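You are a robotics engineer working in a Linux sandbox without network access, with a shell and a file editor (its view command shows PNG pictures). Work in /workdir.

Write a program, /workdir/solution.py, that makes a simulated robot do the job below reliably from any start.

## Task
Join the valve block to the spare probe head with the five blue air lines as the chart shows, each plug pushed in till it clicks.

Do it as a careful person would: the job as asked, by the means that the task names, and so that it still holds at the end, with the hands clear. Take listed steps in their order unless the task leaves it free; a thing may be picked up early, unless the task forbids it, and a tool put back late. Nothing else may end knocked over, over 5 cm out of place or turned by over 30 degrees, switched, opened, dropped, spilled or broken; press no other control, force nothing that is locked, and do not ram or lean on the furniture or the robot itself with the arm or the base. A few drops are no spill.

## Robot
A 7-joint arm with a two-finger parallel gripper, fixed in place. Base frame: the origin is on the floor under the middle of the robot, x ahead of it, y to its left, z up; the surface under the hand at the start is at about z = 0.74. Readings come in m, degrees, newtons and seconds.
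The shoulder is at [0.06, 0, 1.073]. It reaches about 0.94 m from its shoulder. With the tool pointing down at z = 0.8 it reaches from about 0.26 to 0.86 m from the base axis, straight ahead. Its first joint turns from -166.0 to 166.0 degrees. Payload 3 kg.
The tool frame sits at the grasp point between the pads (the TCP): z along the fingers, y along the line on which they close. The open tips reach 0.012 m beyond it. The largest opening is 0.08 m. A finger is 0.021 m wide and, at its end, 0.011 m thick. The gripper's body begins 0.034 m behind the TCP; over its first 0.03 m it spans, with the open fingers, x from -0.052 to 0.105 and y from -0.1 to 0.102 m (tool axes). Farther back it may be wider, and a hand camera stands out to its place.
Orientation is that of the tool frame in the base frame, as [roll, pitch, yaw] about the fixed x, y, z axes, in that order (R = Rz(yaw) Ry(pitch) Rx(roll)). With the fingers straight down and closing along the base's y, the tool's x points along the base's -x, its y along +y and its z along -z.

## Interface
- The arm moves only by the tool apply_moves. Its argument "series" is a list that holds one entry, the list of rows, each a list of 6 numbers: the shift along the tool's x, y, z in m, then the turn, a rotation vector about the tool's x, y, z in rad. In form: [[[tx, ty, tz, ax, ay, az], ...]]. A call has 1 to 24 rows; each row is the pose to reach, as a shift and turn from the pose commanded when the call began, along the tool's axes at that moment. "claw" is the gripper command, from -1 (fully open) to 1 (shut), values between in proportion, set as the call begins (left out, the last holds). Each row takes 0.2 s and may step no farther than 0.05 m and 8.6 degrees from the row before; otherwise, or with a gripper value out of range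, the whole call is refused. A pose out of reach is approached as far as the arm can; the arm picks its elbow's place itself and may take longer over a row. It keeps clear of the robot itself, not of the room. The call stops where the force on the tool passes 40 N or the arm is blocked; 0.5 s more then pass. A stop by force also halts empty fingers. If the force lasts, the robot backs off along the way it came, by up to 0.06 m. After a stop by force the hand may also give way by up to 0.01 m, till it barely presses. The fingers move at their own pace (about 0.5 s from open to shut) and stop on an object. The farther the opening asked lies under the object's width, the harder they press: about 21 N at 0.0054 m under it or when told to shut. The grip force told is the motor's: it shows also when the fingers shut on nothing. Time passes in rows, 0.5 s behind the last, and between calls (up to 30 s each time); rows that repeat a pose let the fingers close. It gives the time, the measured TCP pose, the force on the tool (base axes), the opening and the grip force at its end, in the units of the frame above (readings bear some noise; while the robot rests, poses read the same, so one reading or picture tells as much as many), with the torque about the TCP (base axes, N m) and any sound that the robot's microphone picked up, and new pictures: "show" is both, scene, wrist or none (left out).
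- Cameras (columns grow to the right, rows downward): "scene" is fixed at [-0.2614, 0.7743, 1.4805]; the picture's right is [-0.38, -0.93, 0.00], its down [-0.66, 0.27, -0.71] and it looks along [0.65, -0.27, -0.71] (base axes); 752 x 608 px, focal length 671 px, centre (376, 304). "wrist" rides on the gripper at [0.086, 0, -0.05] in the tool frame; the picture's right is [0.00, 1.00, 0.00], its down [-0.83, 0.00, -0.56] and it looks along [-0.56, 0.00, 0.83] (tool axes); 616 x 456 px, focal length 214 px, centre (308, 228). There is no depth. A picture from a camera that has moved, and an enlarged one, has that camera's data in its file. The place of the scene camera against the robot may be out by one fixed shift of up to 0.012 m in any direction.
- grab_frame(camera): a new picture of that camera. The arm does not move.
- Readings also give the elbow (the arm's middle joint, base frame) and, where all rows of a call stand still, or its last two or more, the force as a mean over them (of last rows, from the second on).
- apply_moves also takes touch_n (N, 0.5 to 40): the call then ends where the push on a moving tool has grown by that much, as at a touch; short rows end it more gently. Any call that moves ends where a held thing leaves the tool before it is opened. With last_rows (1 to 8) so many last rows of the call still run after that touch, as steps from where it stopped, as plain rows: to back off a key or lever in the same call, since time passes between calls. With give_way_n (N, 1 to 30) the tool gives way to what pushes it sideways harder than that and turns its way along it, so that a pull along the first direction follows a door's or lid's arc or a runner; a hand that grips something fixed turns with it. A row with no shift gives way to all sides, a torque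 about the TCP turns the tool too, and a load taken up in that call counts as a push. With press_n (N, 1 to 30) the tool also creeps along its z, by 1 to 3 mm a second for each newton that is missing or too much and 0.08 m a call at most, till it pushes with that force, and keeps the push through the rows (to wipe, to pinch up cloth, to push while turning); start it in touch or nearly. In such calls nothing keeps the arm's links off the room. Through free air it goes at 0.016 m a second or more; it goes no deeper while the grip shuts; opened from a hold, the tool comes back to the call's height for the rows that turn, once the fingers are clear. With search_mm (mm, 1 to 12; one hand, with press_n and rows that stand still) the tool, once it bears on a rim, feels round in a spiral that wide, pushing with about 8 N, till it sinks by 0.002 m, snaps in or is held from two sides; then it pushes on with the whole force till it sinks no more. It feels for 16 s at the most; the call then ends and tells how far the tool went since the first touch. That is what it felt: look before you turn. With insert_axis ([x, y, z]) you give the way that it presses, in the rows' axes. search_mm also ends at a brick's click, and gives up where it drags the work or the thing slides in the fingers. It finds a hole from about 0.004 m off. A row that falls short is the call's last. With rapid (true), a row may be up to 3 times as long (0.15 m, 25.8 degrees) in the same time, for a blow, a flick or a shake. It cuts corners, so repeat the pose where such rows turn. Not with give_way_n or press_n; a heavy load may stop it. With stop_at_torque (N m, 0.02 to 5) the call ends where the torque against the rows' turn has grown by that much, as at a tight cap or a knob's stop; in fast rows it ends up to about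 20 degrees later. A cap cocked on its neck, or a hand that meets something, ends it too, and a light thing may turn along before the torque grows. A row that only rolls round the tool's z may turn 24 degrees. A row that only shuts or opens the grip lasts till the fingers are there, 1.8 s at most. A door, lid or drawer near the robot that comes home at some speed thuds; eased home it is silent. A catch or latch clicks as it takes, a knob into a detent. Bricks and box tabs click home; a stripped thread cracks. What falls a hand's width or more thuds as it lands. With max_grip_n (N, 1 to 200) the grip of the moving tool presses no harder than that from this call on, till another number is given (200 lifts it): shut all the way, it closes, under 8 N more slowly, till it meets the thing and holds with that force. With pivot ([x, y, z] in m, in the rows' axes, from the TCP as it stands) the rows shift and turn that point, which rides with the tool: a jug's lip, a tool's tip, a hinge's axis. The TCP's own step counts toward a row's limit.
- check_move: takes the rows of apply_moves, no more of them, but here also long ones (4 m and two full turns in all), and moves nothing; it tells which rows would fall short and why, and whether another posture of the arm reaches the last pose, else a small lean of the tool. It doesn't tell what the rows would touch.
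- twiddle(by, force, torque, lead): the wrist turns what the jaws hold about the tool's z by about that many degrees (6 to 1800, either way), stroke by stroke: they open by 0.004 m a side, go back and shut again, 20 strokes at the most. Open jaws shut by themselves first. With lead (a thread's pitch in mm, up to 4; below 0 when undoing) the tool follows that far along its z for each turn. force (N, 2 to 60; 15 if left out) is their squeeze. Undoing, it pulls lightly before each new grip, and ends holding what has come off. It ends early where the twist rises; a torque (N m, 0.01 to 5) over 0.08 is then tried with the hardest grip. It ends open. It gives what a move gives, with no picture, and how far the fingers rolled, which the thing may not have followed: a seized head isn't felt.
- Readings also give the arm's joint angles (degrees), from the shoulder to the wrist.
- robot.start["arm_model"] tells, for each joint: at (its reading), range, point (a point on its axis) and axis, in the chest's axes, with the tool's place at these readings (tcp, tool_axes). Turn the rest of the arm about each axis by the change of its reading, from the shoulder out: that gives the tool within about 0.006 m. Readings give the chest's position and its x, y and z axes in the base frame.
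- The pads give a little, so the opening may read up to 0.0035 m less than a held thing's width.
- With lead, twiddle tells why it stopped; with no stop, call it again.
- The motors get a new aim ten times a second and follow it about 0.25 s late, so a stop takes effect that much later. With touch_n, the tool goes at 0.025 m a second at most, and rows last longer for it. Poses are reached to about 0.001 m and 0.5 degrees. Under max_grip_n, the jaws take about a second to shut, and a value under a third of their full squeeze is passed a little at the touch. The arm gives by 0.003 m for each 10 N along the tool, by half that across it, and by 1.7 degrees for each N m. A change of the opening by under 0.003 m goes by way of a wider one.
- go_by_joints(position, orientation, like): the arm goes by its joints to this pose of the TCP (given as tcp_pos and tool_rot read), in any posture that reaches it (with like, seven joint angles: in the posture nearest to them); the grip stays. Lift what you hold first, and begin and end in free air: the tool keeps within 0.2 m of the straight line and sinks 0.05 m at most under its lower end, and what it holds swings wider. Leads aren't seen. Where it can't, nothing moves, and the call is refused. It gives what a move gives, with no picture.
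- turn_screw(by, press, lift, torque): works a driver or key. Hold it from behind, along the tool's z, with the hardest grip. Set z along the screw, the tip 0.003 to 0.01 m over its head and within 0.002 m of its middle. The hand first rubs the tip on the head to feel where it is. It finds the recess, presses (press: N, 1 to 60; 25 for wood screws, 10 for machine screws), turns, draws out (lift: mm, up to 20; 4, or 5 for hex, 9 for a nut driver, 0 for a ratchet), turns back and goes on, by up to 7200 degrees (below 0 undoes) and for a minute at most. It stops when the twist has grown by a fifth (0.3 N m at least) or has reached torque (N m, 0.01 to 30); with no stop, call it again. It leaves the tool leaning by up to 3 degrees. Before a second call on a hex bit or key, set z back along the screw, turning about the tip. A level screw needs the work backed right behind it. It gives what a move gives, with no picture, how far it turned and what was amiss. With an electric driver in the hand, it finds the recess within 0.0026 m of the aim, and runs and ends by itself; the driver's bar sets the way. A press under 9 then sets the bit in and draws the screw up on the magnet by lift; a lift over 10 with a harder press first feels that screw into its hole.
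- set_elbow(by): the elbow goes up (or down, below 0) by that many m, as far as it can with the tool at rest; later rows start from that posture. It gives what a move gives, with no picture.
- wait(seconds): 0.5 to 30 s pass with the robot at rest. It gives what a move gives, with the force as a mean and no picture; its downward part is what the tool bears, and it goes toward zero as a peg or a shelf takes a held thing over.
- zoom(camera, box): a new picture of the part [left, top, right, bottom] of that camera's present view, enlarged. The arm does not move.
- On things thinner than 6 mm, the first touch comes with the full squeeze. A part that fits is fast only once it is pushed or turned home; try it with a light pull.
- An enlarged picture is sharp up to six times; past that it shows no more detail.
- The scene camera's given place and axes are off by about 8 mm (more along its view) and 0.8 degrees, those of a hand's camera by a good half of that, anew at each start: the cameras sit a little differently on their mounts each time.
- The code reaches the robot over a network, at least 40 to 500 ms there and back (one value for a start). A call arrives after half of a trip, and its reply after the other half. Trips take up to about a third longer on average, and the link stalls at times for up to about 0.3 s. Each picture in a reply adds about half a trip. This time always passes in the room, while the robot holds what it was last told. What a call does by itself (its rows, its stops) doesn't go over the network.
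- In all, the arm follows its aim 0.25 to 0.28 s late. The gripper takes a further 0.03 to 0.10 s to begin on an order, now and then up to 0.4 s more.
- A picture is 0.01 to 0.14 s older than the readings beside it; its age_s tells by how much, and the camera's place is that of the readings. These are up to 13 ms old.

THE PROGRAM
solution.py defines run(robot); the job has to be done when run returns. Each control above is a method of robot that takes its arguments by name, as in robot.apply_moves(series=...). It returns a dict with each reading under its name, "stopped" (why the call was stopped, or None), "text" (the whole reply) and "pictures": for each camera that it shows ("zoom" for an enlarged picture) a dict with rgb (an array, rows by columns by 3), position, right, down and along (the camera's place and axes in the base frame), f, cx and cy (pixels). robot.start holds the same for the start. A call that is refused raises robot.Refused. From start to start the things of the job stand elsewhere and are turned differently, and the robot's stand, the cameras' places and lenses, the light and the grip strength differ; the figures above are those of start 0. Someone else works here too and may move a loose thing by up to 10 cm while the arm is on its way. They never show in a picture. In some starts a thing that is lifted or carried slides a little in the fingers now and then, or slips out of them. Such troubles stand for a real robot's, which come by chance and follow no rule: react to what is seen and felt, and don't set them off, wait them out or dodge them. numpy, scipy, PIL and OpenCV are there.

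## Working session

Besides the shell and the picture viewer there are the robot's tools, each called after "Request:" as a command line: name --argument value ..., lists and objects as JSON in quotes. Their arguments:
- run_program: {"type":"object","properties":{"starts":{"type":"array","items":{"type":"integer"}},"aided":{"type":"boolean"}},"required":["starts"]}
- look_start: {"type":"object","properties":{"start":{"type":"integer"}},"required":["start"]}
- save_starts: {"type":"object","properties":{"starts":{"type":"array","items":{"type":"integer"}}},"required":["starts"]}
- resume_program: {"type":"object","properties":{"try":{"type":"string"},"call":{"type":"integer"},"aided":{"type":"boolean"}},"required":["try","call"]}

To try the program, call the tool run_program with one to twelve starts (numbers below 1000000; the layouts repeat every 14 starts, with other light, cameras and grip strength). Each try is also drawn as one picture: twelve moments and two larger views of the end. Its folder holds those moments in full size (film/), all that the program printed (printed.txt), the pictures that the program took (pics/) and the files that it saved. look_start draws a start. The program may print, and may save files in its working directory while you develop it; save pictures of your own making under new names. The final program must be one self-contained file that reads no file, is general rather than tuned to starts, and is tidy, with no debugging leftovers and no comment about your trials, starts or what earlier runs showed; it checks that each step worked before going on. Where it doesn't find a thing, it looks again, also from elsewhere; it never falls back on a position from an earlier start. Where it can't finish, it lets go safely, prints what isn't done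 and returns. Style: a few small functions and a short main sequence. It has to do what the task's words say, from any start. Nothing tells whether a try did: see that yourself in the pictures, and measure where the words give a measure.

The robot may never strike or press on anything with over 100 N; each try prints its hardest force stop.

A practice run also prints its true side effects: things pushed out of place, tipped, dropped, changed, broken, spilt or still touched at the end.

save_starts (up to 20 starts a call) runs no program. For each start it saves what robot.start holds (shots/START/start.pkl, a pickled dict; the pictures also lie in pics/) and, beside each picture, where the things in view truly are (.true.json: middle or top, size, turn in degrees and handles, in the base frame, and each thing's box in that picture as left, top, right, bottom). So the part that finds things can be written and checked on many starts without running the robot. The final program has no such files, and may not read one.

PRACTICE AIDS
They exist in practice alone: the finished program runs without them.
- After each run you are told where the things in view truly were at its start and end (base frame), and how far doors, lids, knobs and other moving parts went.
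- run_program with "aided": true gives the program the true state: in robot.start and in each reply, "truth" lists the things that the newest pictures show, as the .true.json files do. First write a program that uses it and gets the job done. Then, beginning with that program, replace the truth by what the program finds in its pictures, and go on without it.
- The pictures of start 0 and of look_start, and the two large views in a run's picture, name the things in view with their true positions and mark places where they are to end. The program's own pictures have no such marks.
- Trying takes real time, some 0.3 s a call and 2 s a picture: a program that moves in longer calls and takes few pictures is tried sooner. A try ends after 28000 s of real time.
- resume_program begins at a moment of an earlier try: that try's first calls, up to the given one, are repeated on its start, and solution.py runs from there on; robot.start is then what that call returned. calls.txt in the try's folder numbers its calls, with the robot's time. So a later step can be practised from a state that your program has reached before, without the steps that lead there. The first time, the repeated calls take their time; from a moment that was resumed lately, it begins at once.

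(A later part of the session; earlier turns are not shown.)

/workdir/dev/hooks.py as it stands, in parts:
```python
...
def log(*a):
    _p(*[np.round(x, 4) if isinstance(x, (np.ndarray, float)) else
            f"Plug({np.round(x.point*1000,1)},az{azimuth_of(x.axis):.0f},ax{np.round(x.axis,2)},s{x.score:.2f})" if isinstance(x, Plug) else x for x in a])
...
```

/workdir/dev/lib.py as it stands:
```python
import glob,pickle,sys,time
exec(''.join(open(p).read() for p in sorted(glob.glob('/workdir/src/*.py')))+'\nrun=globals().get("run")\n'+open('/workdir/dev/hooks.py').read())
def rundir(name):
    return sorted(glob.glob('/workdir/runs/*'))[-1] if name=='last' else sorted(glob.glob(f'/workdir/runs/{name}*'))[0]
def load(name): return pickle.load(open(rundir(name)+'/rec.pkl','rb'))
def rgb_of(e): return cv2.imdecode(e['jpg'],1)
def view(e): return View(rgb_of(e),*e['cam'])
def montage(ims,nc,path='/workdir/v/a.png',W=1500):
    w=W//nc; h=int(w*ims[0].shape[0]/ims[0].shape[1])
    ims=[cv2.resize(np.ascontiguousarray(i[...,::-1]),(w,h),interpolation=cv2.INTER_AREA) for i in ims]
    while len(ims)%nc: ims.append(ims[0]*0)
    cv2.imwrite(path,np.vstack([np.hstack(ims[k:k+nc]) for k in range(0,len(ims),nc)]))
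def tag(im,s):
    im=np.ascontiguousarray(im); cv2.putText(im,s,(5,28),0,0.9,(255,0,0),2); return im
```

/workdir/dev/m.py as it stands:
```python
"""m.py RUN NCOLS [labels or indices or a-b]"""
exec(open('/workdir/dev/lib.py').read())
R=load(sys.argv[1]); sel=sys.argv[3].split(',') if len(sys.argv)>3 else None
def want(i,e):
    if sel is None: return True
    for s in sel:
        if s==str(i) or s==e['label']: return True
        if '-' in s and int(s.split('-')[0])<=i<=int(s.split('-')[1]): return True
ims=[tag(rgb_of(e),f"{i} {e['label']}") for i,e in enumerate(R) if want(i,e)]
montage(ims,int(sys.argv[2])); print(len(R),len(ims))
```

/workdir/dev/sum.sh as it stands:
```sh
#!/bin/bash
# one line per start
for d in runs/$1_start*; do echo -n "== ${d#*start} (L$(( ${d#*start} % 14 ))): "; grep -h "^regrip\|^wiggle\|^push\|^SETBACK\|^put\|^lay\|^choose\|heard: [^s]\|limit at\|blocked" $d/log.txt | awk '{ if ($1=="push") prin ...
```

```bash
cd /workdir && cat runs/032_start40/printed.txt | tail -5; grep -n "40 N\|limit" runs/032_start40/calls.txt | cut -c1-250; sed -n 25,45p runs/032_start40/calls.txt | cut -c1-150; cat src/f_setup.py
```

```text
All five lines are joined.
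real time 1549
25 33.0 s zoom
26 34.9 s apply_moves
27 34.9 s zoom
28 36.9 s apply_moves
29 38.2 s apply_moves
30 41.3 s apply_moves
31 42.9 s apply_moves
32 44.9 s apply_moves
33 45.0 s check_move
34 54.9 s apply_moves
35 62.2 s apply_moves
36 62.5 s check_move
37 64.1 s apply_moves
38 66.7 s wait
39 71.1 s apply_moves
40 74.2 s apply_moves
41 74.3 s zoom
42 76.0 s apply_moves
43 77.5 s apply_moves
44 78.9 s apply_moves
45 80.3 s apply_moves
# ---------------------------------------------------------------- getting ready

def first_that_works(step, variants):
    """The step's result with the first of the variants under which it meets no setback."""
    for variant in variants[:-1]:
        try:
            return step(*variant)
        except Setback as why:
            print(f"Looking again: {why}.")
    return step(*variants[-1])


def find_bench(arm):
    """Sets the arm's frame on the fixture, calibrates the hand's camera there and returns the ports."""
    def enter(pose):
        if not arm.swing_to(pose):
            arm.come_round(pose)
            arm.swing_to(pose)

    def from_afar(bearing):
        if bearing is None:
            return find_fixture(arm.view_of(arm.robot.start["pictures"]["scene"], np.zeros(6)), BENCH_HEIGHT)
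        target = 0.6 * level(bearing) + BENCH_HEIGHT * Z
        enter(viewpoint(target, 0.42, bearing + 180, 25))
        return find_fixture(arm.look(target, 0.25), BENCH_HEIGHT)

    def from_near(swing, further):
        enter(REST)
        arm.move(viewpoint(middle, 0.26 + further, FRONT + swing, 30))
        arm.shift_frame(*find_fixture(arm.look(PORTS, 0.06 + further), 0.0, reach=0.3))
        views = []
        for azimuth, tilt, distance in ((-45, 25, 0.22), (0, 48, 0.24), (45, 25, 0.22), (0, 20, 0.22)):
            arm.go(viewpoint(middle, distance + further, FRONT + swing + azimuth, tilt), slack=0.04)
            views.append(arm.look(PORTS, 0.02))
        return calibrate(views)

    middle = PORTS.mean(0)
    arm.rise(BENCH_HEIGHT + 0.25)
    arm.shift_frame(*first_that_works(from_afar, [(None,), (50,), (15,), (85,), (-20,), (-55,)]))
    arm.mount, ports = first_that_works(from_near, [(0, 0), (15, 0.03), (-15, 0.06)])
    origin, axes = ports[:5].mean(0) - PORTS[2], turn(Z, azimuth_of(ports[4] - ports[0]))
    arm.shift_frame(origin, axes)
    return (ports - origin) @ axes


def read_chart(arm):
    """For each valve from the left, the index of the port that the chart gives it."""
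    def from_there(swing, tilt, distance):
        arm.move(viewpoint(np.array([0.02, 0.15, 0.14]), distance, FRONT + swing, tilt))
        views = [arm.look(plane[::10, ::10].reshape(-1, 3), 0.01) for plane in planes]
        return 5 + match_digits(*map(digits, views, planes))

    planes = (patch(np.array([0.03, 0.23, 0.197]), X, unit([0, 0.63, 1]), 0.22, 0.06, 0.001),
              patch(np.array([0.0, 0.08, 0.098]), X, Z, 0.16, 0.018, 0.0005))
    return first_that_works(from_there, [(0, 58, 0.32), (-20, 64, 0.30), (20, 52, 0.30), (0, 68, 0.38)])
```

```bash
cd /workdir && cat > solution.py <<'E'
def run(robot):
    print(robot.start["text"])
E
```

```text
(no output)
```

Request:
resume_program --try "032_start40" --call 30

```text
start 40: the program ran to its end; ended at 41 s after 0 calls; force stops 0; side effects: none; picture: runs/033_start40/film.png
truly, at the start (base frame, m): blue air line middle [0.198, 0.378, 0.743]; air line plug middle [0.076, 0.494, 0.746], turned 139.0 degrees; air line plug middle [0.313, 0.254, 0.746], turned 134.0 degrees; blue air line middle [0.146, 0.457, 0.743]; air line plug middle [0.009, 0.553, 0.746], turned 131.0 degrees; air line plug middle [0.273, 0.347, 0.746], turned 129.0 degrees; blue air line middle [0.172, 0.574, 0.744]; air line plug middle [0.093, 0.722, 0.746], turned 107.0 degrees; air line plug middle [0.245, 0.424, 0.746], turned 153.0 degrees; blue air line middle [0.254, 0.432, 0.744]; air line plug middle [0.15, 0.562, 0.747], turned -42.0 degrees; air line plug middle [0.334, 0.284, 0.746], turned 105.0 degrees; blue air line middle [0.187, 0.551, 0.743]; air line plug middle [0.04, 0.634, 0.746], turned 146.0 degrees; air line plug middle [0.333, 0.467, 0.746], turned 134.0 degrees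; bearing shell middle [0.358, 0.222, 0.75], turned -45.0 degrees
truly, at the end (base frame, m): blue air line middle [0.198, 0.378, 0.743]; air line plug middle [0.313, 0.254, 0.746], turned 134.0 degrees; blue air line middle [0.146, 0.457, 0.743]; air line plug middle [0.009, 0.553, 0.746], turned 131.0 degrees; blue air line middle [0.172, 0.574, 0.744]; air line plug middle [0.093, 0.722, 0.746], turned 107.0 degrees; blue air line middle [0.187, 0.551, 0.743]; air line plug middle [0.04, 0.634, 0.746], turned 146.0 degrees; spring retainer middle [-0.038, 0.618, 0.757], turned -45.0 degrees; gold rocker nut middle [0.011, 0.675, 0.745], turned -45.0 degrees; spring retainer middle [-0.078, 0.658, 0.757], turned -45.0 degrees; gold rocker nut middle [0.05, 0.714, 0.745], turned -45.0 degrees; valve bridge middle [-0.01, 0.739, 0.748], turned -41.0 degrees; spring retainer middle [-0.119, 0.699, 0.757], turned -45.0 degrees; valve bridge middle [-0.046, 0.774, 0.748], turned -49.0 degrees; black valve spring middle [-0.125, 0.811, 0.761], turned 105.0 degrees
time: 41.4
tcp_pos: [0.0179, 0.5467, 0.7558]
tool_rot: [-180.0, -43.3, 143.2]
wrist_force: [0.1, -0.1, 0.7]
moment: [0.03, 0.0, -0.01]
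finger_gap: 0.0215
finger_force: 0.0
joint angles: [33.2, 59.1, 58.3, 128.4, 59.7, -6.0, 43.8]
elbow: [0.2683, 0.2147, 1.1996]
joints allow a turn about the tool's z of: [90.0, -360.0]
chest position: [0.0001, -0.0001, 1.073]
chest axes: [[1.0, 0.0, 0.0], [0.0, 1.0, 0.0], [0.0, 0.0, 1.0]]
stopped in row 13: the force on the tool changed by as much as was asked; the commanded pose now lies on the row's line, as far along as the tool got
```

```bash
cd /workdir && cat > /tmp/t41.py <<'E'
import re,glob,numpy as np
for d in sorted(glob.glob('runs/025_*')+glob.glob('runs/032_*')):
    L=open(d+'/log.txt').read().splitlines(); out=[]
    for i,l in enumerate(L):
        if 'creep]' in l and 'pick_up]' in L[i+1]:
            m=re.search(r'\] \[(.*?)\] \[(.*?)\] miss.*F \[(.*?)\]',L[i+1])
            p,a,f=[np.array(x.split(),float) for x in m.groups()]
            if abs(a[1]-45)<7 and abs(a[2])<2:
                low=12*np.cos(np.radians(a[1]))+10.5*np.sin(np.radians(a[1]))
                out.append(f"{p[2]-low:.1f}/{f[2]:.0f}{'t' if 'touch' in L[i+1] else 'L' if 'limit' in L[i+1] else ''}")
    print(d[5:],*out)
E
python /tmp/t41.py
```

```text
025_start26 3.3/1t 0.6/-1t 0.5/-0t 0.7/-0 0.6/1t 0.6/1t 0.6/-0t 0.7/3 0.7/-0t
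025_start27
025_start28 -0.6/0t -0.0/0 -0.8/3 -0.5/-1 -0.7/0 -0.7/2 -0.8/-0 -0.9/0
025_start29 0.3/2 0.4/1t 0.4/0t 0.3/-1t 0.3/-1t 0.3/1t 0.5/2 0.4/-0t 0.1/2 0.4/0t
025_start30 0.3/4 2.1/-1 0.4/0t 0.4/1t 0.2/0t 0.5/0t 0.5/2 0.4/0t
025_start31 -0.0/-0t 2.8/1 -0.0/0t 0.1/1t 0.1/0t -0.1/0t -0.2/1t 0.0/1t -0.1/0t 0.1/0t
025_start32 0.6/0t 0.4/1t 0.5/1t 0.5/0t 0.6/1t 0.7/0t 1.1/0t 0.6/2 0.5/0t 0.6/1t
025_start33 -0.4/0t -0.2/1 -0.2/-0 -0.1/1t -0.5/3 -0.4/1 -0.1/0 -0.2/2 -0.4/-0t -0.4/-0t
025_start39 0.7/-1 0.3/1 0.2/0t 0.2/1t 0.3/1t 0.1/3 0.1/0t 0.2/1t 0.2/1t 0.1/-0t 0.3/0t 0.1/2
032_start27 0.2/0 -0.5/2 -0.2/2 -0.6/3 0.9/1 1.7/-1 -0.4/-0t -0.4/-0t -0.4/1 -0.3/2
032_start40 0.6/1L 0.6/0t 0.7/0t 0.7/1t 0.5/0t 0.7/1t 0.6/-0t 0.5/0t 0.6/0t
032_start42 0.2/0t 0.2/1t 0.2/0t 0.3/0t 0.2/0t 0.3/-0t 0.3/4 0.2/3 0.1/2 0.2/0
032_start43 -0.1/1 0.1/-0 -0.1/0t -0.3/0t -0.1/0 -0.1/1 -0.1/-0t -0.2/2 -0.4/-0t -0.1/2
032_start45 0.2/0t 0.2/-0t 0.2/1t 0.3/-0t 0.5/0t 0.2/0t 0.1/0t 0.1/1t 0.4/0t 0.4/1t
032_start46 0.6/0t 0.6/1t 0.5/0t 0.7/1t 0.5/1t 0.9/-0t 2.2/-0t 0.6/0t 0.5/-0t 3.6/1t 0.7/1t 0.8/1 0.5/1t
032_start47 -0.3/1t 0.5/-0 -0.3/1t -0.4/0 1.0/-0 -0.4/0 0.2/-0 0.2/0 -0.4/1 0.1/-0
032_start48 0.3/0t 0.4/0t 0.6/1t 0.3/-0t 0.5/3 0.4/-0t 0.3/3 0.3/2t 0.4/0t 0.2/1t 0.3/0t 0.4/0t
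032_start49 -0.2/0t -0.2/1t -0.3/0t -0.4/0t -0.1/-0t -0.3/0t -0.1/-0t 0.0/3 0.3/-0L -0.2/1 0.1/-0 -0.2/1
032_start50 0.2/2 0.2/-0t 0.3/0t 0.3/-0t 0.2/1t 0.2/0t 0.3/-0t 0.2/0t 0.3/0t 0.2/0t 0.3/-0 0.4/1t 0.2/0t
```

```bash
cd /workdir && for s in 42 46 47 48 49 50; do echo "== $s"; grep -h "^trial\|^push\|^wiggle\|^held\|^SETBACK" runs/032_start$s/log.txt | awk '/^held/{h=$3" "$13} /^trial/{t=$2" "$3; w=0} /^wiggle/{w++} /^push/{ if (w>0||$6!="True") print "held",h,"trial",t,"w",w,$0} /^SET/{print}'; done; echo; grep -h "^push.*True" runs/025*/log.txt runs/032*/log.txt | awk '{print $4,$5}' | sort -n | awk '{a[NR]=$0} END{for(i=1;i<=NR;i+=int(NR/20))print a[i]; print a[NR]}' | tr '\n' ';'
```

```text
== 42
held 3.8 -0.5642 trial 0.0 0.0 w 0 push -0.9 -0.2 -2.1 10.3 False
held 2.0 2.6403 trial 0.0 0.0 w 3 push -1.1 0.1 -9.7 21.2 False
held 4.7 -0.7324 trial -2.8 0.0 w 0 push -0.0 -0.6 -1.7 10.4 False
held 3.9 -0.0556 trial 2.8 0.0 w 3 push -1.5 -0.1 -9.0 22.6 False
held 3.9 -0.2268 trial -5.5 -0.7 w 0 push -0.5 0.3 -1.9 9.6 False
held 3.6 -0.5414 trial 5.5 0.7 w 3 push -1.6 -0.3 -9.3 20.5 False
held 3.1 -0.3425 trial -1.5 2.0 w 5 push 1.2 -3.0 -13.4 16.0 False
held 2.8 -1.3984 trial 1.5 -2.0 w 1 push -1.5 -0.9 -13.9 13.0 False
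held 1.4 -0.5374 trial -8.2 0.7 w 2 push -0.4 -1.9 -12.0 17.0 False
held 0.8 -0.1508 trial 8.2 -0.7 w 1 push -0.1 -1.7 -13.5 14.1 False
SETBACK the plug did not click
== 46
held 2.9 0.2939 trial 0.0 0.0 w 2 push 1.0 -0.2 -10.2 19.8 False
held 3.2 -1.0784 trial -2.8 0.0 w 2 push 1.5 -0.5 -7.6 21.4 False
held 2.1 -0.5246 trial 2.8 0.0 w 0 push -0.5 0.1 -2.0 13.7 False
held 1.6 -0.122 trial -5.5 -0.7 w 0 push 1.3 -1.1 -2.1 14.2 False
held 1.5 0.2196 trial 5.5 0.7 w 0 push -0.7 -0.4 -1.8 8.5 False
held 1.7 -0.0338 trial -1.5 2.0 w 3 push 1.5 -1.6 -10.1 22.5 False
held 1.7 -0.9708 trial 1.5 -2.0 w 2 push -0.3 1.6 -8.3 19.7 False
held 0.7 -0.3456 trial -8.2 0.7 w 0 push 0.4 -1.5 -1.1 9.9 False
held 0.3 0.0278 trial 8.2 -0.7 w 0 push 0.7 -0.2 -2.1 12.9 False
SETBACK the plug did not click
held 1.6 2.0448 trial 0.0 0.0 w 0 push 0.8 -0.5 -1.3 10.0 False
held 3.1 0.9683 trial 0.0 0.0 w 3 push 0.5 -0.4 -9.2 5.0 True
== 47
held 2.4 0.4359 trial 0.0 0.0 w 0 push 0.6 1.1 0.1 11.5 False
held 4.4 0.1931 trial 0.0 0.0 w 0 push 0.7 -1.0 -1.1 9.7 False
held 2.8 0.0329 trial 0.0 0.0 w 3 push -0.1 0.2 -10.4 12.1 True
== 48
SETBACK the line's far end is not in view
held 2.6 1.5181 trial 0.0 0.0 w 1 push 0.7 -0.6 -10.5 9.5 True
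== 49
held 3.3 3.2166 trial 0.0 0.0 w 0 push -0.7 -0.3 -1.7 8.3 False
held 6.5 -0.0275 trial -2.8 0.0 w 0 push 0.4 -0.1 -1.7 13.5 False
SETBACK no place for the far end is in reach
held 1.1 1.7695 trial 0.0 0.0 w 3 push -0.5 -0.4 -9.4 18.5 True
== 50
held 3.2 0.7402 trial 0.0 0.0 w 3 push 0.1 -0.8 -10.3 22.5 False
held 3.9 0.093 trial -2.8 0.0 w 3 push 1.5 -1.0 -11.7 20.3 False
held 4.0 -2.2533 trial 2.8 0.0 w 4 push 1.8 -0.9 -12.3 23.2 False
held 1.8 -1.3256 trial -5.5 -0.7 w 4 push 0.2 -2.0 -13.4 21.1 False
SETBACK the plug does not sit between the pads
SETBACK the line's far end is not in view
SETBACK the line's far end is not in view
SETBACK the line's far end is not in view
held 2.6 0.6341 trial 0.0 0.0 w 3 push 1.6 -1.0 -9.8 23.2 False
held 3.2 -0.9515 trial -2.8 0.0 w 0 push 0.5 -0.7 -1.5 11.0 False
held 2.2 -0.3849 trial 2.8 0.0 w 1 push -0.2 -0.0 -9.6 11.6 True

-11.6 14.7;-10.8 9.0;-10.5 8.6;-10.4 11.9;-10.3 8.7;-10.2 11.3;-10.2 9.8;-10.1 12.2;-10.1 9.9;-10.0 8.8;-10.0 9.4;-9.9 8.9;-9.8 8.8;-9.7 11.9;-9.6 11.6;-9.6 9.2;-9.5 9.2;-9.4 8.9;-9.3 9.4;-9.1 9.1;-8.9 9.4;-8.2 8.8;-8.2 8.8;
```

```bash
cd /workdir && cat > /tmp/t42.py <<'E'
exec(open('/workdir/dev/lib.py').read())
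ims=[]
for s,step in (('42',4),('46',3),('47',3),('48',1),('49',3),('50',4)):
    R=load('032_start'+s)
    es=[(i,e) for i,e in enumerate(R) if e['label']=='push_home'][::step]
    for i,e in es:
        im=rgb_of(e); h,w=im.shape[:2]
        ims.append(tag(cv2.resize(im[int(h*.15):int(h*.85),int(w*.15):int(w*.85)],(400,300)),f"{s} {i}"))
montage(ims,5); print(len(ims))
E
python /tmp/t42.py
```

```text
17
```

View /workdir/v/a.png

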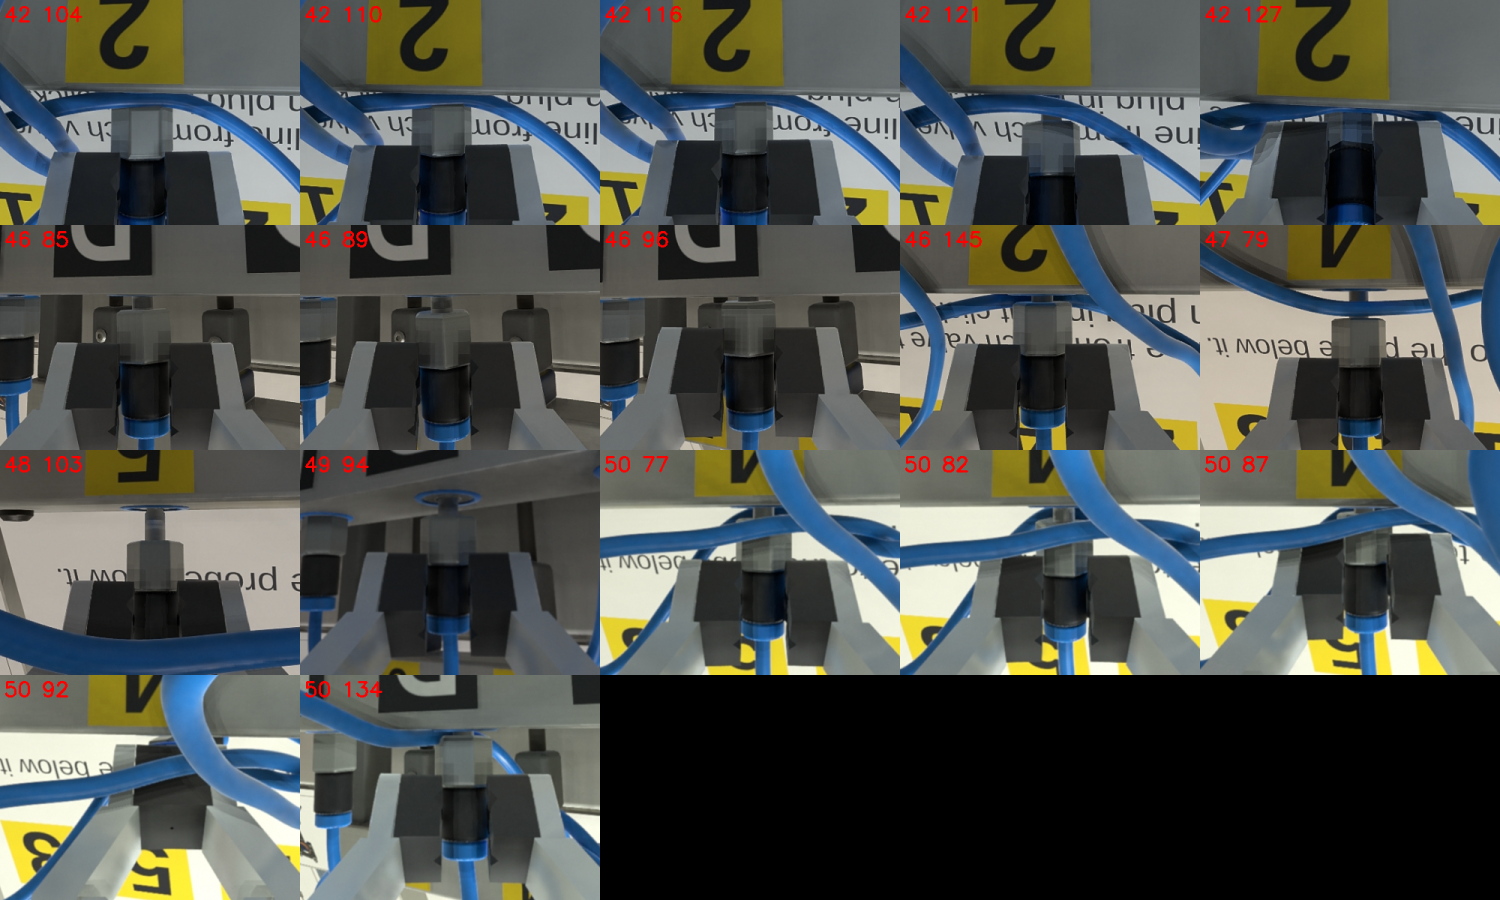

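```bash
cd /workdir && dev/sum.sh 025; grep -n "^choose\|^SETBACK\|^put\|limit at" runs/025_start30/log.txt | sed 's/,ax\[[^]]*\]//g; s/  */ /g; s/Plug//g' | cut -c1-150 | tail -42
```

```text
== 26 (L12): Dl+ D+ Dl+ D+ Dl+ D+ Dl+ D+ Dl+ Dww+ ports ABCDE12345
== 27 (L13): == 28 (L0): Dl+ Dr+ Dl+ D+ Dl+ D+ oput Dl+ D+ oput Dl--+ D+ ports ABCDE12345
== 29 (L1): Dl+ D-+ Dl+ D+ Dl+ D+ oput Dl+ D+ oput Dl+ D+ ports ABCDE12345
== 30 (L2): o[the line is caught] Dl+ Dr+ Dl-+ D+ Dl+ D+ Dl+ D+ oput [the line has slipped out of the fi] o[the line is caught] o[the fingers closed on nothing] o[the fingers closed on nothing] o[the line has slipped out of the fi] o[the fingers closed on nothing] o[the fingers closed on nothing] o[the fingers closed on nothing] o[the fingers closed on nothing] o[the fingers closed on nothing] o{STOP}[the fingers closed on nothing] o[the fingers closed on nothing] [no plug lies where it can be taken] [no plug lies where it can be taken] [no plug lies where it can be taken] o[the fingers closed on nothing] ports BCDE1345
== 31 (L3): Dl+ D+ Dl+ Dr+ Dl+ D+ oput Dl+ D+ oput Dl+ D+ ports ABCDE12345
== 32 (L4): Dl+ D-+ Dl+ D+ Dl+ D+ Dl+ D+ oput Dl+ Dww+ ports ABCDE12345
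== 33 (L5): Dl+ D+ Dl+ D+ Dl+ D+ oput Dl+ D+ oput Dl+ D+ ports ABCDE12345
== 39 (L11): oput {thud}o[the plug is unclear from close by] oput Dl+ oput Drput Drput D+ Dl+ D+ Dl+ D+ oput Dl+ D+ oput Dl+ D+ ports ABCDE12345
25:choose ([-184. 8. 6.3],az-170,s0.98) [-0.1969 0.0047 0.0213 10. 15. 12. ] 13.9739
40:SETBACK the line is caught
51:choose ([ 106. -168. 6.3],az-10,s0.96) direct 10.5135
101:choose ([ 69. -188. 6.3],az-110,s0.94) direct 6.1025
148:choose ([-145. -182. 6.3],az180,s0.96) direct 11.7794
205:choose ([ 33. -190. 6.3],az-140,s0.86) direct 8.5
249:choose ([ 132. -246. 6.3],az0,s0.99) direct 11.8421
296:choose ([ 10. -193. 6.3],az-120,s0.93) direct 8.5
339:choose ([-189. -116. 6.3],az180,s0.83) direct 11.0451
384:choose ([ -63. -191. 6.3],az-130,s0.93) direct 8.5
423:choose ([-185. 8. 6.3],az-170,s0.94) [-0.1979 0.0047 0.0213 10. 15. 12. ] -6.8957
434:put ([-110.9 -159.4 6.3],az-83,s1.00) [0. 0. 0.06]
436:SETBACK the line has slipped out of the fingers
447:choose ([-185. 9. 6.3],az-170,s0.97) [-0.1979 0.0057 0.0213 10. 15. 12. ] -6.863
462:SETBACK the line is caught
473:choose ([-185. 8. 6.3],az-170,s0.99) [-0.1979 0.0047 0.0213 10. 15. 12. ] -10.3388
483:SETBACK the fingers closed on nothing
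494:choose ([-186. 14. 6.3],az180,s0.99) [ -0.1988 0.0126 0.0213 380. 15. 12. ] -14.2556
504:SETBACK the fingers closed on nothing
515:choose ([-186. 14. 6.3],az180,s0.94) [ -0.1988 0.0126 0.0213 380. 15. 12. ] -17.8009
526:SETBACK the line has slipped out of the fingers
537:choose ([-186. 13. 6.3],az-170,s0.97) [-0.1989 0.0097 0.0213 10. 15. 12. ] -20.901
547:SETBACK the fingers closed on nothing
558:choose ([-186. 16. 6.3],az180,s0.99) [ -0.1988 0.0146 0.0213 380. 15. 12. ] -17.7558
568:SETBACK the fingers closed on nothing
579:choose ([-187. 17. 6.3],az180,s0.96) [ -0.1998 0.0156 0.0213 380. 15. 12. ] -17.8058
589:SETBACK the fingers closed on nothing
600:choose ([-185. 18. 6.3],az180,s0.99) [ -0.1978 0.0166 0.0213 380. 15. 12. ] -21.2321
610:SETBACK the fingers closed on nothing
621:choose ([-186. 20. 6.3],az180,s0.95) [ -0.1988 0.0186 0.0213 380. 15. 12. ] -24.7931
631:SETBACK the fingers closed on nothing
642:choose ([-187. 21. 6.3],az180,s0.96) [ -0.1998 0.0196 0.0213 380. 15. 12. ] -24.8025
651: [978 pick_up] [-195. 19. 28.3] [20 15 12] miss 4.6 0.4 F [ 1.6 -2.2 4. ] gap 0.0 q [79, 64, 21, 67, -48, 55, -39] el 1.14 stopped in row 1: the f
653:SETBACK the fingers closed on nothing
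666:choose ([-185. 20. 6.3],az180,s0.97) [ -0.1978 0.0186 0.0213 380. 15. 12. ] -31.7669
676:SETBACK the fingers closed on nothing
689:SETBACK no plug lies where it can be taken
702:SETBACK no plug lies where it can be taken
715:SETBACK no plug lies where it can be taken
728:choose ([-185. 22. 6.3],az180,s0.96) [ -0.1978 0.0206 0.0213 380. 15. 12. ] -24.834
738:SETBACK the fingers closed on nothing
```

Request:
look_start --start 44

```text
time: 0.0
tcp_pos: [-0.0937, 0.476, 1.0933]
tool_rot: [180.0, 0.0, -180.0]
wrist_force: [0.4, 0.1, 0.5]
moment: [-0.04, 0.0, -0.02]
finger_gap: 0.08
finger_force: 0.0
joint angles: [60.4, -13.0, 44.8, 125.4, 10.1, 64.2, 100.1]
elbow: [0.004, 0.0178, 1.394]
chest position: [0.0, 0.0001, 1.073]
chest axes: [[1.0, 0.0, 0.0], [0.0, 1.0, 0.0], [0.0, 0.0, 1.0]]
pictures: runs/034_start44/pics/000_scene.png, runs/034_start44/pics/000_wrist.png
```

```bash
cd /workdir && python dev/m.py 025_start30 4 | tail -1; python - <<'E'
exec(open('/workdir/dev/lib.py').read())
R=load('025_start30')
print([(i,e['label']) for i,e in enumerate(R)][:22])
ims=[tag(rgb_of(R[i]),str(i)) for i in (9,11,12,13)]
montage(ims,2)
E
sed -n 25,42p runs/025_start30/log.txt | cut -c1-200; sed -n 423,462p runs/025_start30/log.txt | cut -c1-170
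```

```text
182 182
[(0, 'from_near'), (1, 'from_near'), (2, 'from_near'), (3, 'from_near'), (4, 'from_near'), (5, 'from_there'), (6, 'from_there'), (7, 'halves'), (8, 'halves'), (9, 'halves'), (10, 'halves'), (11, 'close_look'), (12, 'close_look'), (13, 'scene'), (14, 'halves'), (15, 'halves'), (16, 'halves'), (17, 'halves'), (18, 'close_look'), (19, 'close_look'), (20, 'in_hand'), (21, 'halves')]
choose Plug([-184.     8.     6.3],az-170,ax[-0.98 -0.17  0.  ],s0.98) [-0.1969  0.0047  0.0213 10.     15.     12.    ] 13.9739
  [34 close_look] [-186.8  -60.5  210.3] [10 15 12] miss 2.0 0.1 F [ 0.5  0.2 -0.1] gap 21.9 q [78, 38, 26, 85, -39, 67, -30] el 1.27
  <pic 11 close_look>
  [37 close_look] [-197.6    5.1   75.3] [10 15 12] miss 4.1 0.1 F [ 0.1 -0.6 -0.2] gap 21.9 q [81, 59, 21, 68, -43, 62, -32] el 1.17
  <pic 12 close_look>
close Plug([-184.     8.     6.3],az-170,ax[-0.98 -0.17  0.  ],s1.00) Plug([-182.     8.     6.3],az-170,ax[-0.98 -0.17  0.  ],s0.95) Plug([-184.4    8.5    2.2],az-170,ax[-0.98 -0.17  0.  ],s1.00) Pl
  [39 pick_up] [-197.2    5.3   44.8] [10 15 12] miss 2.9 0.0 F [-0.2 -0.9  0.2] gap 21.9 q [81, 62, 20, 66, -44, 60, -31] el 1.15
  [41 creep] [-194.5    4.8   37.4] [10 15 12] miss 1.6 0.1 F [-0.2  0.   0.2] gap 21.9 q [81, 63, 20, 67, -44, 59, -31] el 1.15
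  [44 pick_up] [-195.5    3.6   19.3] [10 15 12] miss 0.6 0.1 F [-0.4 -0.3  0.2] gap 21.9 q [82, 65, 19, 66, -44, 58, -30] el 1.14
  [46 pick_up] [-195.6    3.7   20.7] [10 15 12] miss 1.7 0.1 F [0.3 0.2 2.6] gap 11.8 q [82, 65, 19, 66, -44, 58, -30] el 1.14
  [48 draw] [-192.5    4.1   40.5] [10 15 12] miss 9.4 0.1 F [ 3.2 -0.1 -2.1] gap 11.8 q [81, 62, 20, 68, -44, 59, -30] el 1.15 stopped in row 4: touch
  [49 set_down] [-195.6    4.5   31.3] [10 15 12] miss 0.6 0.1 F [2.7 0.3 0.2] gap 11.8 q [81, 64, 19, 66, -44, 59, -30] el 1.14
  [52 set_down] [-196.4    4.1   20.7] [10 15 12] miss 1.6 0.1 F [2.8 0.  0.4] gap 11.8 q [82, 65, 19, 65, -44, 58, -30] el 1.13 stopped in row 8: touch
  [53 let_go] [-197.2    4.    20.8] [10 15 12] miss 0.8 0.0 F [ 0.4 -0.  -0.1] gap 21.9 q [82, 65, 19, 65, -44, 58, -30] el 1.14
  [56 rise] [-195.9    4.8  201.4] [10 15 12] miss 1.7 0.0 F [-1.1 -0.1  0.3] gap 21.9 q [80, 48, 23, 69, -39, 71, -36] el 1.23
SETBACK the line is caught
  <pic 13 scene>
  [58 let_go] [-195.9    4.9  201.2] [10 15 12] miss 1.4 0.0 F [-0.1  0.2  0.1] gap 21.9 q [80, 48, 23, 69, -39, 71, -36] el 1.23
choose Plug([-185.     8.     6.3],az-170,ax[-0.98 -0.17  0.  ],s0.94) [-0.1979  0.0047  0.0213 10.     15.     12.    ] -6.8957
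  [644 close_look] [-186.1  -58.4  210.3] [10 15 12] miss 1.4 0.2 F [-0.   0.1 -0.2] gap 22.2 q [86, 36, 14, 86, -31, 64, -33] el 1.28
  <pic 79 close_look>
  [646 close_look] [-198.3    2.9   70. ] [10 15 12] miss 2.2 0.2 F [-0.3 -0.6 -0.3] gap 22.2 q [87, 58, 11, 69, -34, 58, -34] el 1.17
  <pic 80 close_look>
close Plug([-184.     8.     6.3],az-170,ax[-0.98 -0.17  0.  ],s1.00) Plug([-183.     8.     6.3],az-170,ax[-0.98 -0.17  0.  ],s0.97) Plug([-184.3    8.3    3.9],az-170,a
  [648 pick_up] [-195.3    5.8   40.7] [10 15 12] miss 1.8 0.2 F [-0.1 -1.2  0.5] gap 22.2 q [87, 61, 11, 67, -34, 56, -34] el 1.16
  [650 creep] [-196.8    5.8   39.1] [10 15 12] miss 0.9 0.2 F [-0.1 -0.1  0.3] gap 22.2 q [87, 61, 10, 67, -34, 56, -34] el 1.15
  [654 pick_up] [-196.6    4.5   20.8] [10 15 12] miss 0.8 0.2 F [ 1.6 -0.2 -0.2] gap 22.2 q [87, 64, 10, 66, -35, 55, -34] el 1.14
  [655 pick_up] [-196.8    4.8   22.4] [10 15 12] miss 1.8 0.2 F [-0.4  0.5  2.5] gap 12.0 q [87, 63, 10, 66, -35, 55, -34] el 1.14
  [657 draw] [-193.3    6.    49.2] [10 15 12] miss 3.5 0.1 F [ 3.7  0.9 -1.2] gap 12.0 q [86, 60, 11, 68, -34, 57, -34] el 1.16
put Plug([-110.9 -159.4    6.3],az-83,ax[ 0.12 -0.99  0.  ],s1.00) [0.   0.   0.06]
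  [660 draw] [-194.9    5.5   58.4] [10 15 12] miss 200.1 87.2 F [ 0.2 -0.8 -0.7] gap 0.0 q [86, 59, 11, 69, -34, 57, -34] el 1.16 stopped in row 2: the held thing left t
SETBACK the line has slipped out of the fingers
  <pic 81 scene>
  [662 let_go] [-195.     5.5   59. ] [10 15 12] miss 0.6 0.0 F [ 0.1 -0.  -0.1] gap 22.3 q [86, 59, 11, 69, -34, 57, -34] el 1.17
  [664 rise] [-196.4    4.5  200.9] [10 15 12] miss 1.9 0.0 F [-0.1 -0.2 -0.3] gap 22.3 q [85, 47, 14, 69, -31, 68, -39] el 1.23
  [668 hover] [ 51.2 -70.6 212.7] [-90  16   0] miss 2.1 0.3 F [-0.1 -0.4 -0.3] gap 79.9 q [68, 14, 7, 116, 7, 64, 26] el 1.36
  <pic 82 halves>
  <pic 83 halves>
  [670 survey] [ 49.6  27.7 258.7] [-90  12   0] miss 1.4 0.2 F [-0.4  0.1 -0.3] gap 79.9 q [69, 24, 3, 95, 5, 72, 24] el 1.33
  <pic 84 halves>
  <pic 85 halves>
survey Plug([-185.     9.     6.3],az-170,ax[-0.98 -0.17  0.  ],s0.97)
choose Plug([-185.     9.     6.3],az-170,ax[-0.98 -0.17  0.  ],s0.97) [-0.1979  0.0057  0.0213 10.     15.     12.    ] -6.863
  [678 close_look] [-184.8  -61.6  213.7] [10 15 12] miss 4.4 0.3 F [ 0.5 -0.5  0. ] gap 22.2 q [84, 36, 17, 87, -33, 64, -32] el 1.29
  <pic 86 close_look>
  [680 close_look] [-198.2    7.    71.5] [10 15 12] miss 1.3 0.3 F [ 0.2 -0.2  0.2] gap 22.2 q [85, 58, 13, 68, -36, 59, -34] el 1.17
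  <pic 87 close_look>
close Plug([-184.     9.     6.3],az-170,ax[-0.98 -0.17  0.  ],s1.00) Plug([-184.     9.     6.3],az-170,ax[-0.98 -0.17  0.  ],s0.94) Plug([-184.     9.     6.3],az-170,a
  [683 pick_up] [-197.1    6.5   43.2] [10 15 12] miss 1.4 0.2 F [-0.1 -0.6  0.2] gap 22.2 q [86, 61, 13, 67, -37, 57, -33] el 1.16
  [685 creep] [-195.7    5.6   37.9] [10 15 12] miss 1.3 0.3 F [-0.2 -0.2  0.1] gap 22.2 q [85, 62, 13, 67, -37, 57, -33] el 1.15
  [688 pick_up] [-195.2    7.1   19.7] [10 15 12] miss 0.7 0.3 F [ 0.4 -0.3 -0.8] gap 22.2 q [86, 64, 12, 66, -38, 56, -33] el 1.14
  [690 pick_up] [-195.2    7.2   20.2] [10 15 12] miss 0.3 0.2 F [0.4 0.4 0.9] gap 12.1 q [86, 64, 12, 66, -38, 56, -33] el 1.14
  [692 draw] [-190.8   10.2   42.6] [10 15 12] miss 9.2 0.3 F [ 3.3  0.9 -1.1] gap 12.1 q [86, 61, 11, 67, -35, 57, -34] el 1.16 stopped in row 4: touch
  [694 set_down] [-194.9    8.4   32.9] [10 15 12] miss 1.2 0.2 F [ 3.   0.4 -0.4] gap 12.1 q [86, 62, 11, 66, -36, 56, -34] el 1.15 stopped in row 3: touch
  [696 set_down] [-196.1    7.1   20.8] [10 15 12] miss 1.8 0.1 F [3.  0.1 0.2] gap 12.1 q [86, 64, 11, 66, -36, 55, -34] el 1.14
  [698 let_go] [-197.3    7.1   20.8] [10 15 12] miss 2.8 0.1 F [0.3 0.  0.2] gap 21.9 q [86, 64, 11, 65, -36, 56, -34] el 1.14
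  [701 rise] [-198.3    7.8  199.2] [10 15 12] miss 3.3 0.1 F [ 0.7 -0.6 -0.2] gap 21.9 q [85, 48, 15, 68, -32, 68, -39] el 1.23
SETBACK the line is caught
```

View /workdir/v/a.png

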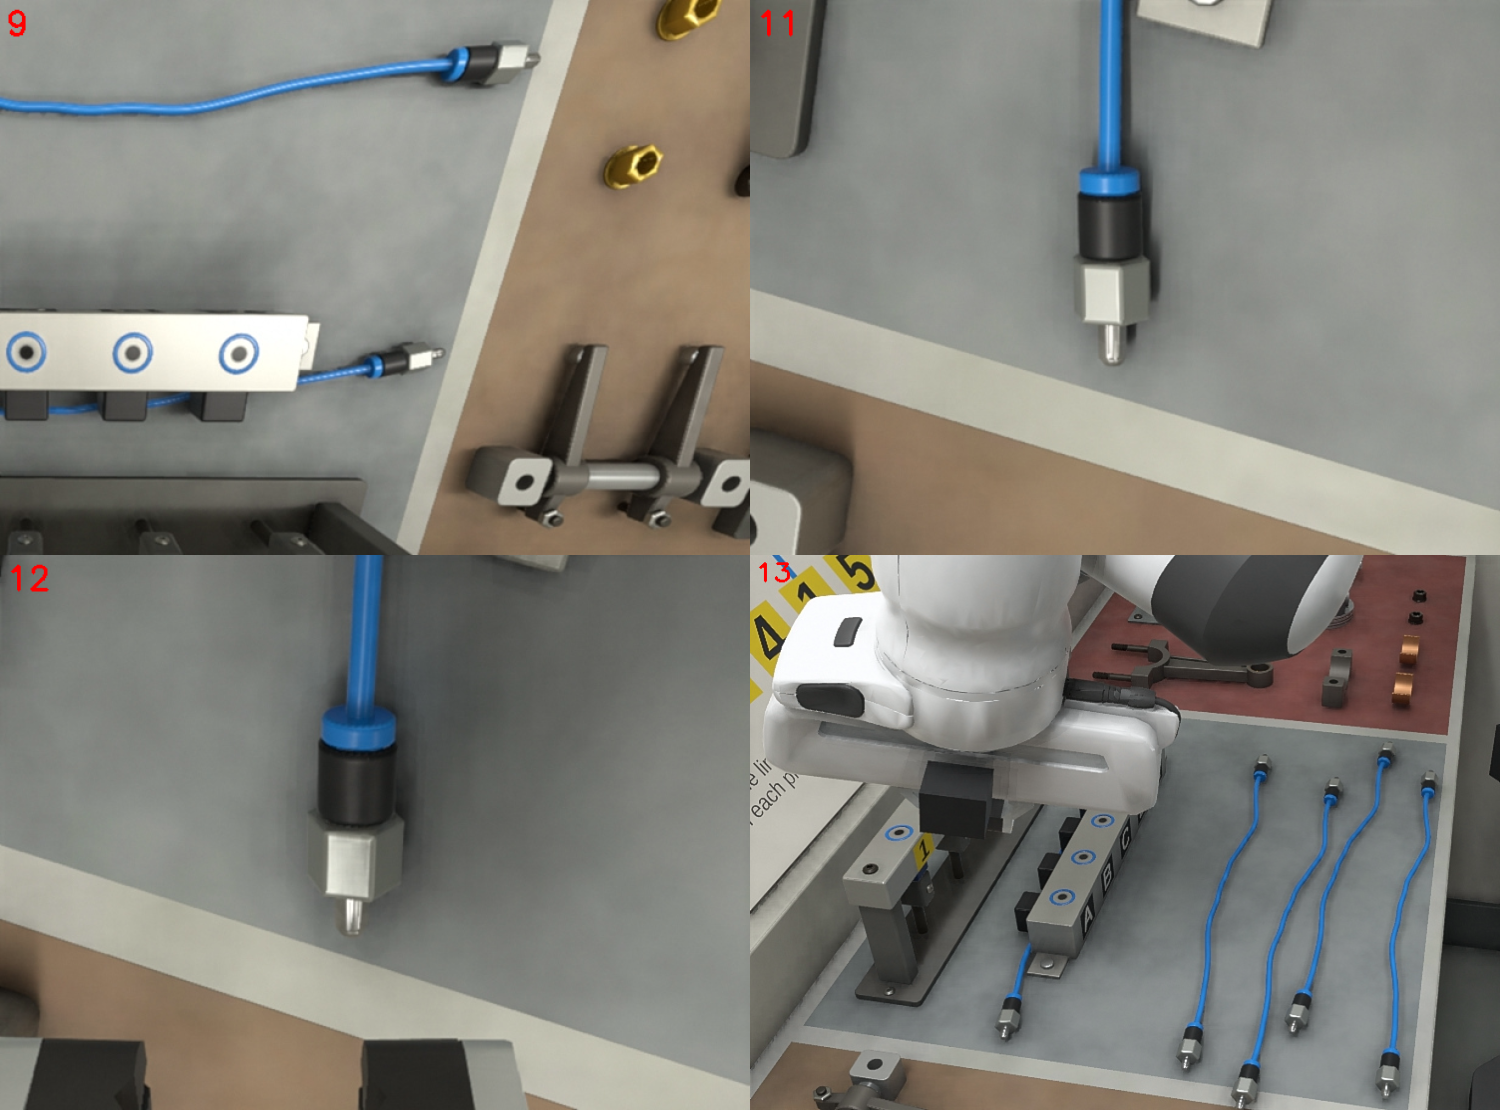

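```bash
cd /workdir && ls -la dev/ runs | grep -v "^total" | awk '{print $NF}' | tr '\n' ' '; for f in dev/e[5-9].py; do echo; echo "## $f"; head -40 $f | cut -c1-170; done
```

```text
dev/: . .. base.py benches.pkl cal0.pkl e1.py e10.py e11.py e2.py e3.py e4.py e5.py e6.py e7.py e8.py e9.py fix.py hooks.py k2.py kin.py lay.py lib.py m.py meas.py meas2.py meas3.py mont.py resume.py s.sh sub.py sum.sh t1.py t2.py t3.py t4.py  runs: . .. 002_start0 003_start0 004_start0 005_start0 006_start0 007_start2 008_start0 008_start11 008_start3 008_start6 009_start10 010_start0 010_start10 010_start2 010_start3 011_start0 012_start0 013_start1 013_start11 013_start12 013_start13 013_start2 013_start3 013_start4 013_start5 013_start7 014_start5 015_start14 015_start16 015_start19 015_start20 015_start21 015_start22 015_start23 015_start24 015_start25 016_start2 017_start16 018_start16 019_start16 020_start16 021_start16 022_start16 023_start16 024_start25 025_start26 025_start27 025_start28 025_start29 025_start30 025_start31 025_start32 025_start33 025_start39 027_start27 027_start58 028_start27 028_start58 029_start13 030_start27 030_start58 031_start27 031_start58 032_start27 032_start40 032_start42 032_start43 032_start45 032_start46 032_start47 032_start48 032_start49 032_start50 033_start40 034_start44 
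## dev/e5.py
def run(robot):
    arm = Arm(robot)
    ports = find_bench(arm)
    arm.move(REST)
    for az, tilt, tgt, d in ((0, 62, [0.09, 0.028, 0.005], 0.17), (20, 40, [0.07, 0.028, 0.005], 0.2), (-20, 70, [0.09, 0.028, 0.005], 0.2)):
        pose = viewpoint(np.array(tgt), d, az, tilt)
        print(np.round(pose, 3), hand_room(pose, FIXTURE + SURROUNDINGS), arm.reaches(pose))
        if hand_room(pose, FIXTURE + SURROUNDINGS) > 0.005:
            arm.move(np.r_[pose[:2], 0.25, pose[3:]], pose)
            arm.look(np.array(tgt), 0.03)
            arm.rise(0.25)
    arm.move(REST)
    c = arm.view_of(arm.robot.start['pictures']['scene'], np.zeros(6))
    px = c.project(np.array([0.07, 0.03, 0.01]))
    r = robot.zoom(camera='scene', box=[int(v) for v in np.r_[px - [50, 40], px + [50, 40]]])
    record(arm, arm.view_of(r['pictures']['zoom'], np.zeros(6)), r, 'sc')

## dev/e6.py
def resumed(robot, origin, frame, mount):
    robot.start.setdefault("pictures", {})
    robot.start["pictures"]["wrist"] = robot.grab_frame(camera="wrist")["pictures"]["wrist"]
    robot.start["pictures"]["scene"] = robot.grab_frame(camera="scene")["pictures"]["scene"]
    arm = Arm(robot)
    arm.shift_frame(np.array(origin), np.array(frame))
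    arm.mount = np.array(mount)
    return arm
def scene_at(arm, point, half=75):
    c = arm.view_of(arm.robot.start['pictures']['scene'], np.zeros(6))
    px = c.project(np.array(point))
    r = arm.robot.zoom(camera='scene', box=[int(v) for v in np.r_[px - [half, half * 0.8], px + [half, half * 0.8]]])
    record(arm, arm.view_of(r['pictures']['zoom'], np.zeros(6)), r, 'sc')
def run(robot):
    arm = resumed(robot, [0.19333435, 0.61268584, 0.73960838], [[0.7070204, 0.70719316, 0], [-0.70719316, 0.7070204, 0], [0, 0, 1.]], [-0.0008651, 0.00155398, -0.00041962
    grasp = pose_at([-0.1665, 0.0115, 0.0158], 28, 35, 0)
    arm.move(shifted(arm.aim, 0.03 * Z), step=0.015, claw=claw_for(0.02))
    arm.go(shifted(grasp, 0.09 * Z), step=0.015)
    arm.move(shifted(grasp, 0.021 * Z), step=0.004, touch_n=4)
    arm.creep(shifted(grasp, 0.017 * Z))
    arm.move(shifted(arm.aim, (grasp - arm.pose)[:3] - 0.001 * Z), step=0.0015, touch_n=4)
    arm.open_to(0)
    arm.nudge(0.004 * Z)
    arm.look(np.array([-0.14, 0.03, 0]), 0.06)
    stages = [[-0.166, 0.025, 0.022, 25, 35, 10], [-0.162, 0.038, 0.027, 22, 38, 20], [-0.158, 0.047, 0.032, 20, 42, 24]]
    for s in stages:
        log(hand_room(np.array(s), FIXTURE))
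        arm.move(np.array(s), step=0.003, touch_n=15)
    for k in range(16):
        arm.nudge(0.002 * level(170))
        if np.linalg.norm(arm.force) > 30 or arm.gap < 0.001: break
        if k % 5 == 0: arm.look(np.array([-0.12, 0.03, 0]), 0.06)
    arm.look(np.array([-0.12, 0.03, 0]), 0.06)

## dev/e7.py
def resumed(robot, origin, frame, mount):
    robot.start.setdefault("pictures", {})
    robot.start["pictures"]["wrist"] = robot.grab_frame(camera="wrist")["pictures"]["wrist"]
    robot.start["pictures"]["scene"] = robot.grab_frame(camera="scene")["pictures"]["scene"]
    arm = Arm(robot)
    arm.shift_frame(np.array(origin), np.array(frame))
    arm.mount = np.array(mount)
    return arm
def scene_at(arm, point, half=75):
    c = arm.view_of(arm.robot.start['pictures']['scene'], np.zeros(6))
    px = c.project(np.array(point))
    r = arm.robot.zoom(camera='scene', box=[int(v) for v in np.r_[px - [half, half * 0.8], px + [half, half * 0.8]]])
    record(arm, arm.view_of(r['pictures']['zoom'], np.zeros(6)), r, 'sc')
FRAME = ([0.2996769, 0.6478987, 0.7398904], [[0.707494, 0.7067194, 0.0], [-0.7067194, 0.707494, 0.0], [0.0, 0.0, 1.0]], [-0.0013507, 0.0013023, 0.0061339, 0.0061916, -0.0
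def run(robot):
    arm = resumed(robot, *FRAME)
    arm.aim = shifted(arm.pose, -0.0092 * Z)
    P = PORTS[8] + 0.01 * Z
    scene_at(arm, P + 0.03 * Z, 60); arm.look(P, 0.03); arm.look(P, 0.09)
    arm.nudge(0.007 * Z)
    arm.open_to(OPENING)
    arm.look(P, 0.03)
    arm.move(shifted(arm.aim, 0.035 * level(-105) + 0.018 * Z), step=0.005)
    scene_at(arm, P + 0.03 * Z, 60); arm.look(P, 0.03)

## dev/e8.py
def run(robot):
    arm = Arm(robot)
    arm.shift_frame(*find_fixture(arm.view_of(robot.start["pictures"]["scene"], np.zeros(6)), BENCH_HEIGHT))
    def swing(pose, like=True):
        position = arm.origin + arm.frame @ pose[:3]
        orientation = Rotation.from_matrix(arm.frame @ axes_of(pose)).as_euler("xyz", degrees=True)
        kw = dict(like=[float(azimuth_of(position)), 10, 0, 115, 0, 65, 0]) if like else {}
        try:
            arm.note(robot.go_by_joints(position=position.tolist(), orientation=orientation.tolist(), **kw), pose)
            log("swung", like); return True
        except robot.Refused as e:
            log("refused", like, str(e)[:400])
    if swing(REST): return
    def chk(name, *way):
        log(name, robot.check_move(series=arm.series(arm.path(way, 0.1, 70)))["text"][:500].replace("\n", " | "))
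    def small():
        for a in range(0, 360, 45):
            t = robot.check_move(series=arm.series([shifted(arm.aim, k * 0.04 * level(float(a)) @ arm.frame) for k in range(1, 7)]))["text"]
            log(a, t[:110])
    small()
    for k in range(2):
        r = robot.set_elbow(by=0.1); arm.note(r, arm.aim); log(r["elbow"])
        chk("straight", np.r_[REST[:2], arm.aim[2:]])
        if swing(REST): return
    if swing(arm.aim): swing(REST); return
    for d in (0.02, 0.05, 0.1):
        if swing(shifted(arm.aim, d * unit([1, 1, 0]) @ arm.frame)): swing(REST); return

## dev/e9.py
def run(robot):
    arm = Arm(robot)
    arm.move(pose_at([0.25, 0.5, 1.25], 45, 0))
    arm.move(pose_at([0.25, 0.5, 1.25], 45, -45))
    arm.move(pose_at([0.25, 0.5, 1.25], 45, -60))
    arm.look(np.array([-0.156, 0.172, 1.2]), 0.8)
    arm.move(pose_at([-0.05, 0.62, 1.25], 80, -60))
    arm.look(np.array([-0.156, 0.172, 1.2]), 0.8)
```

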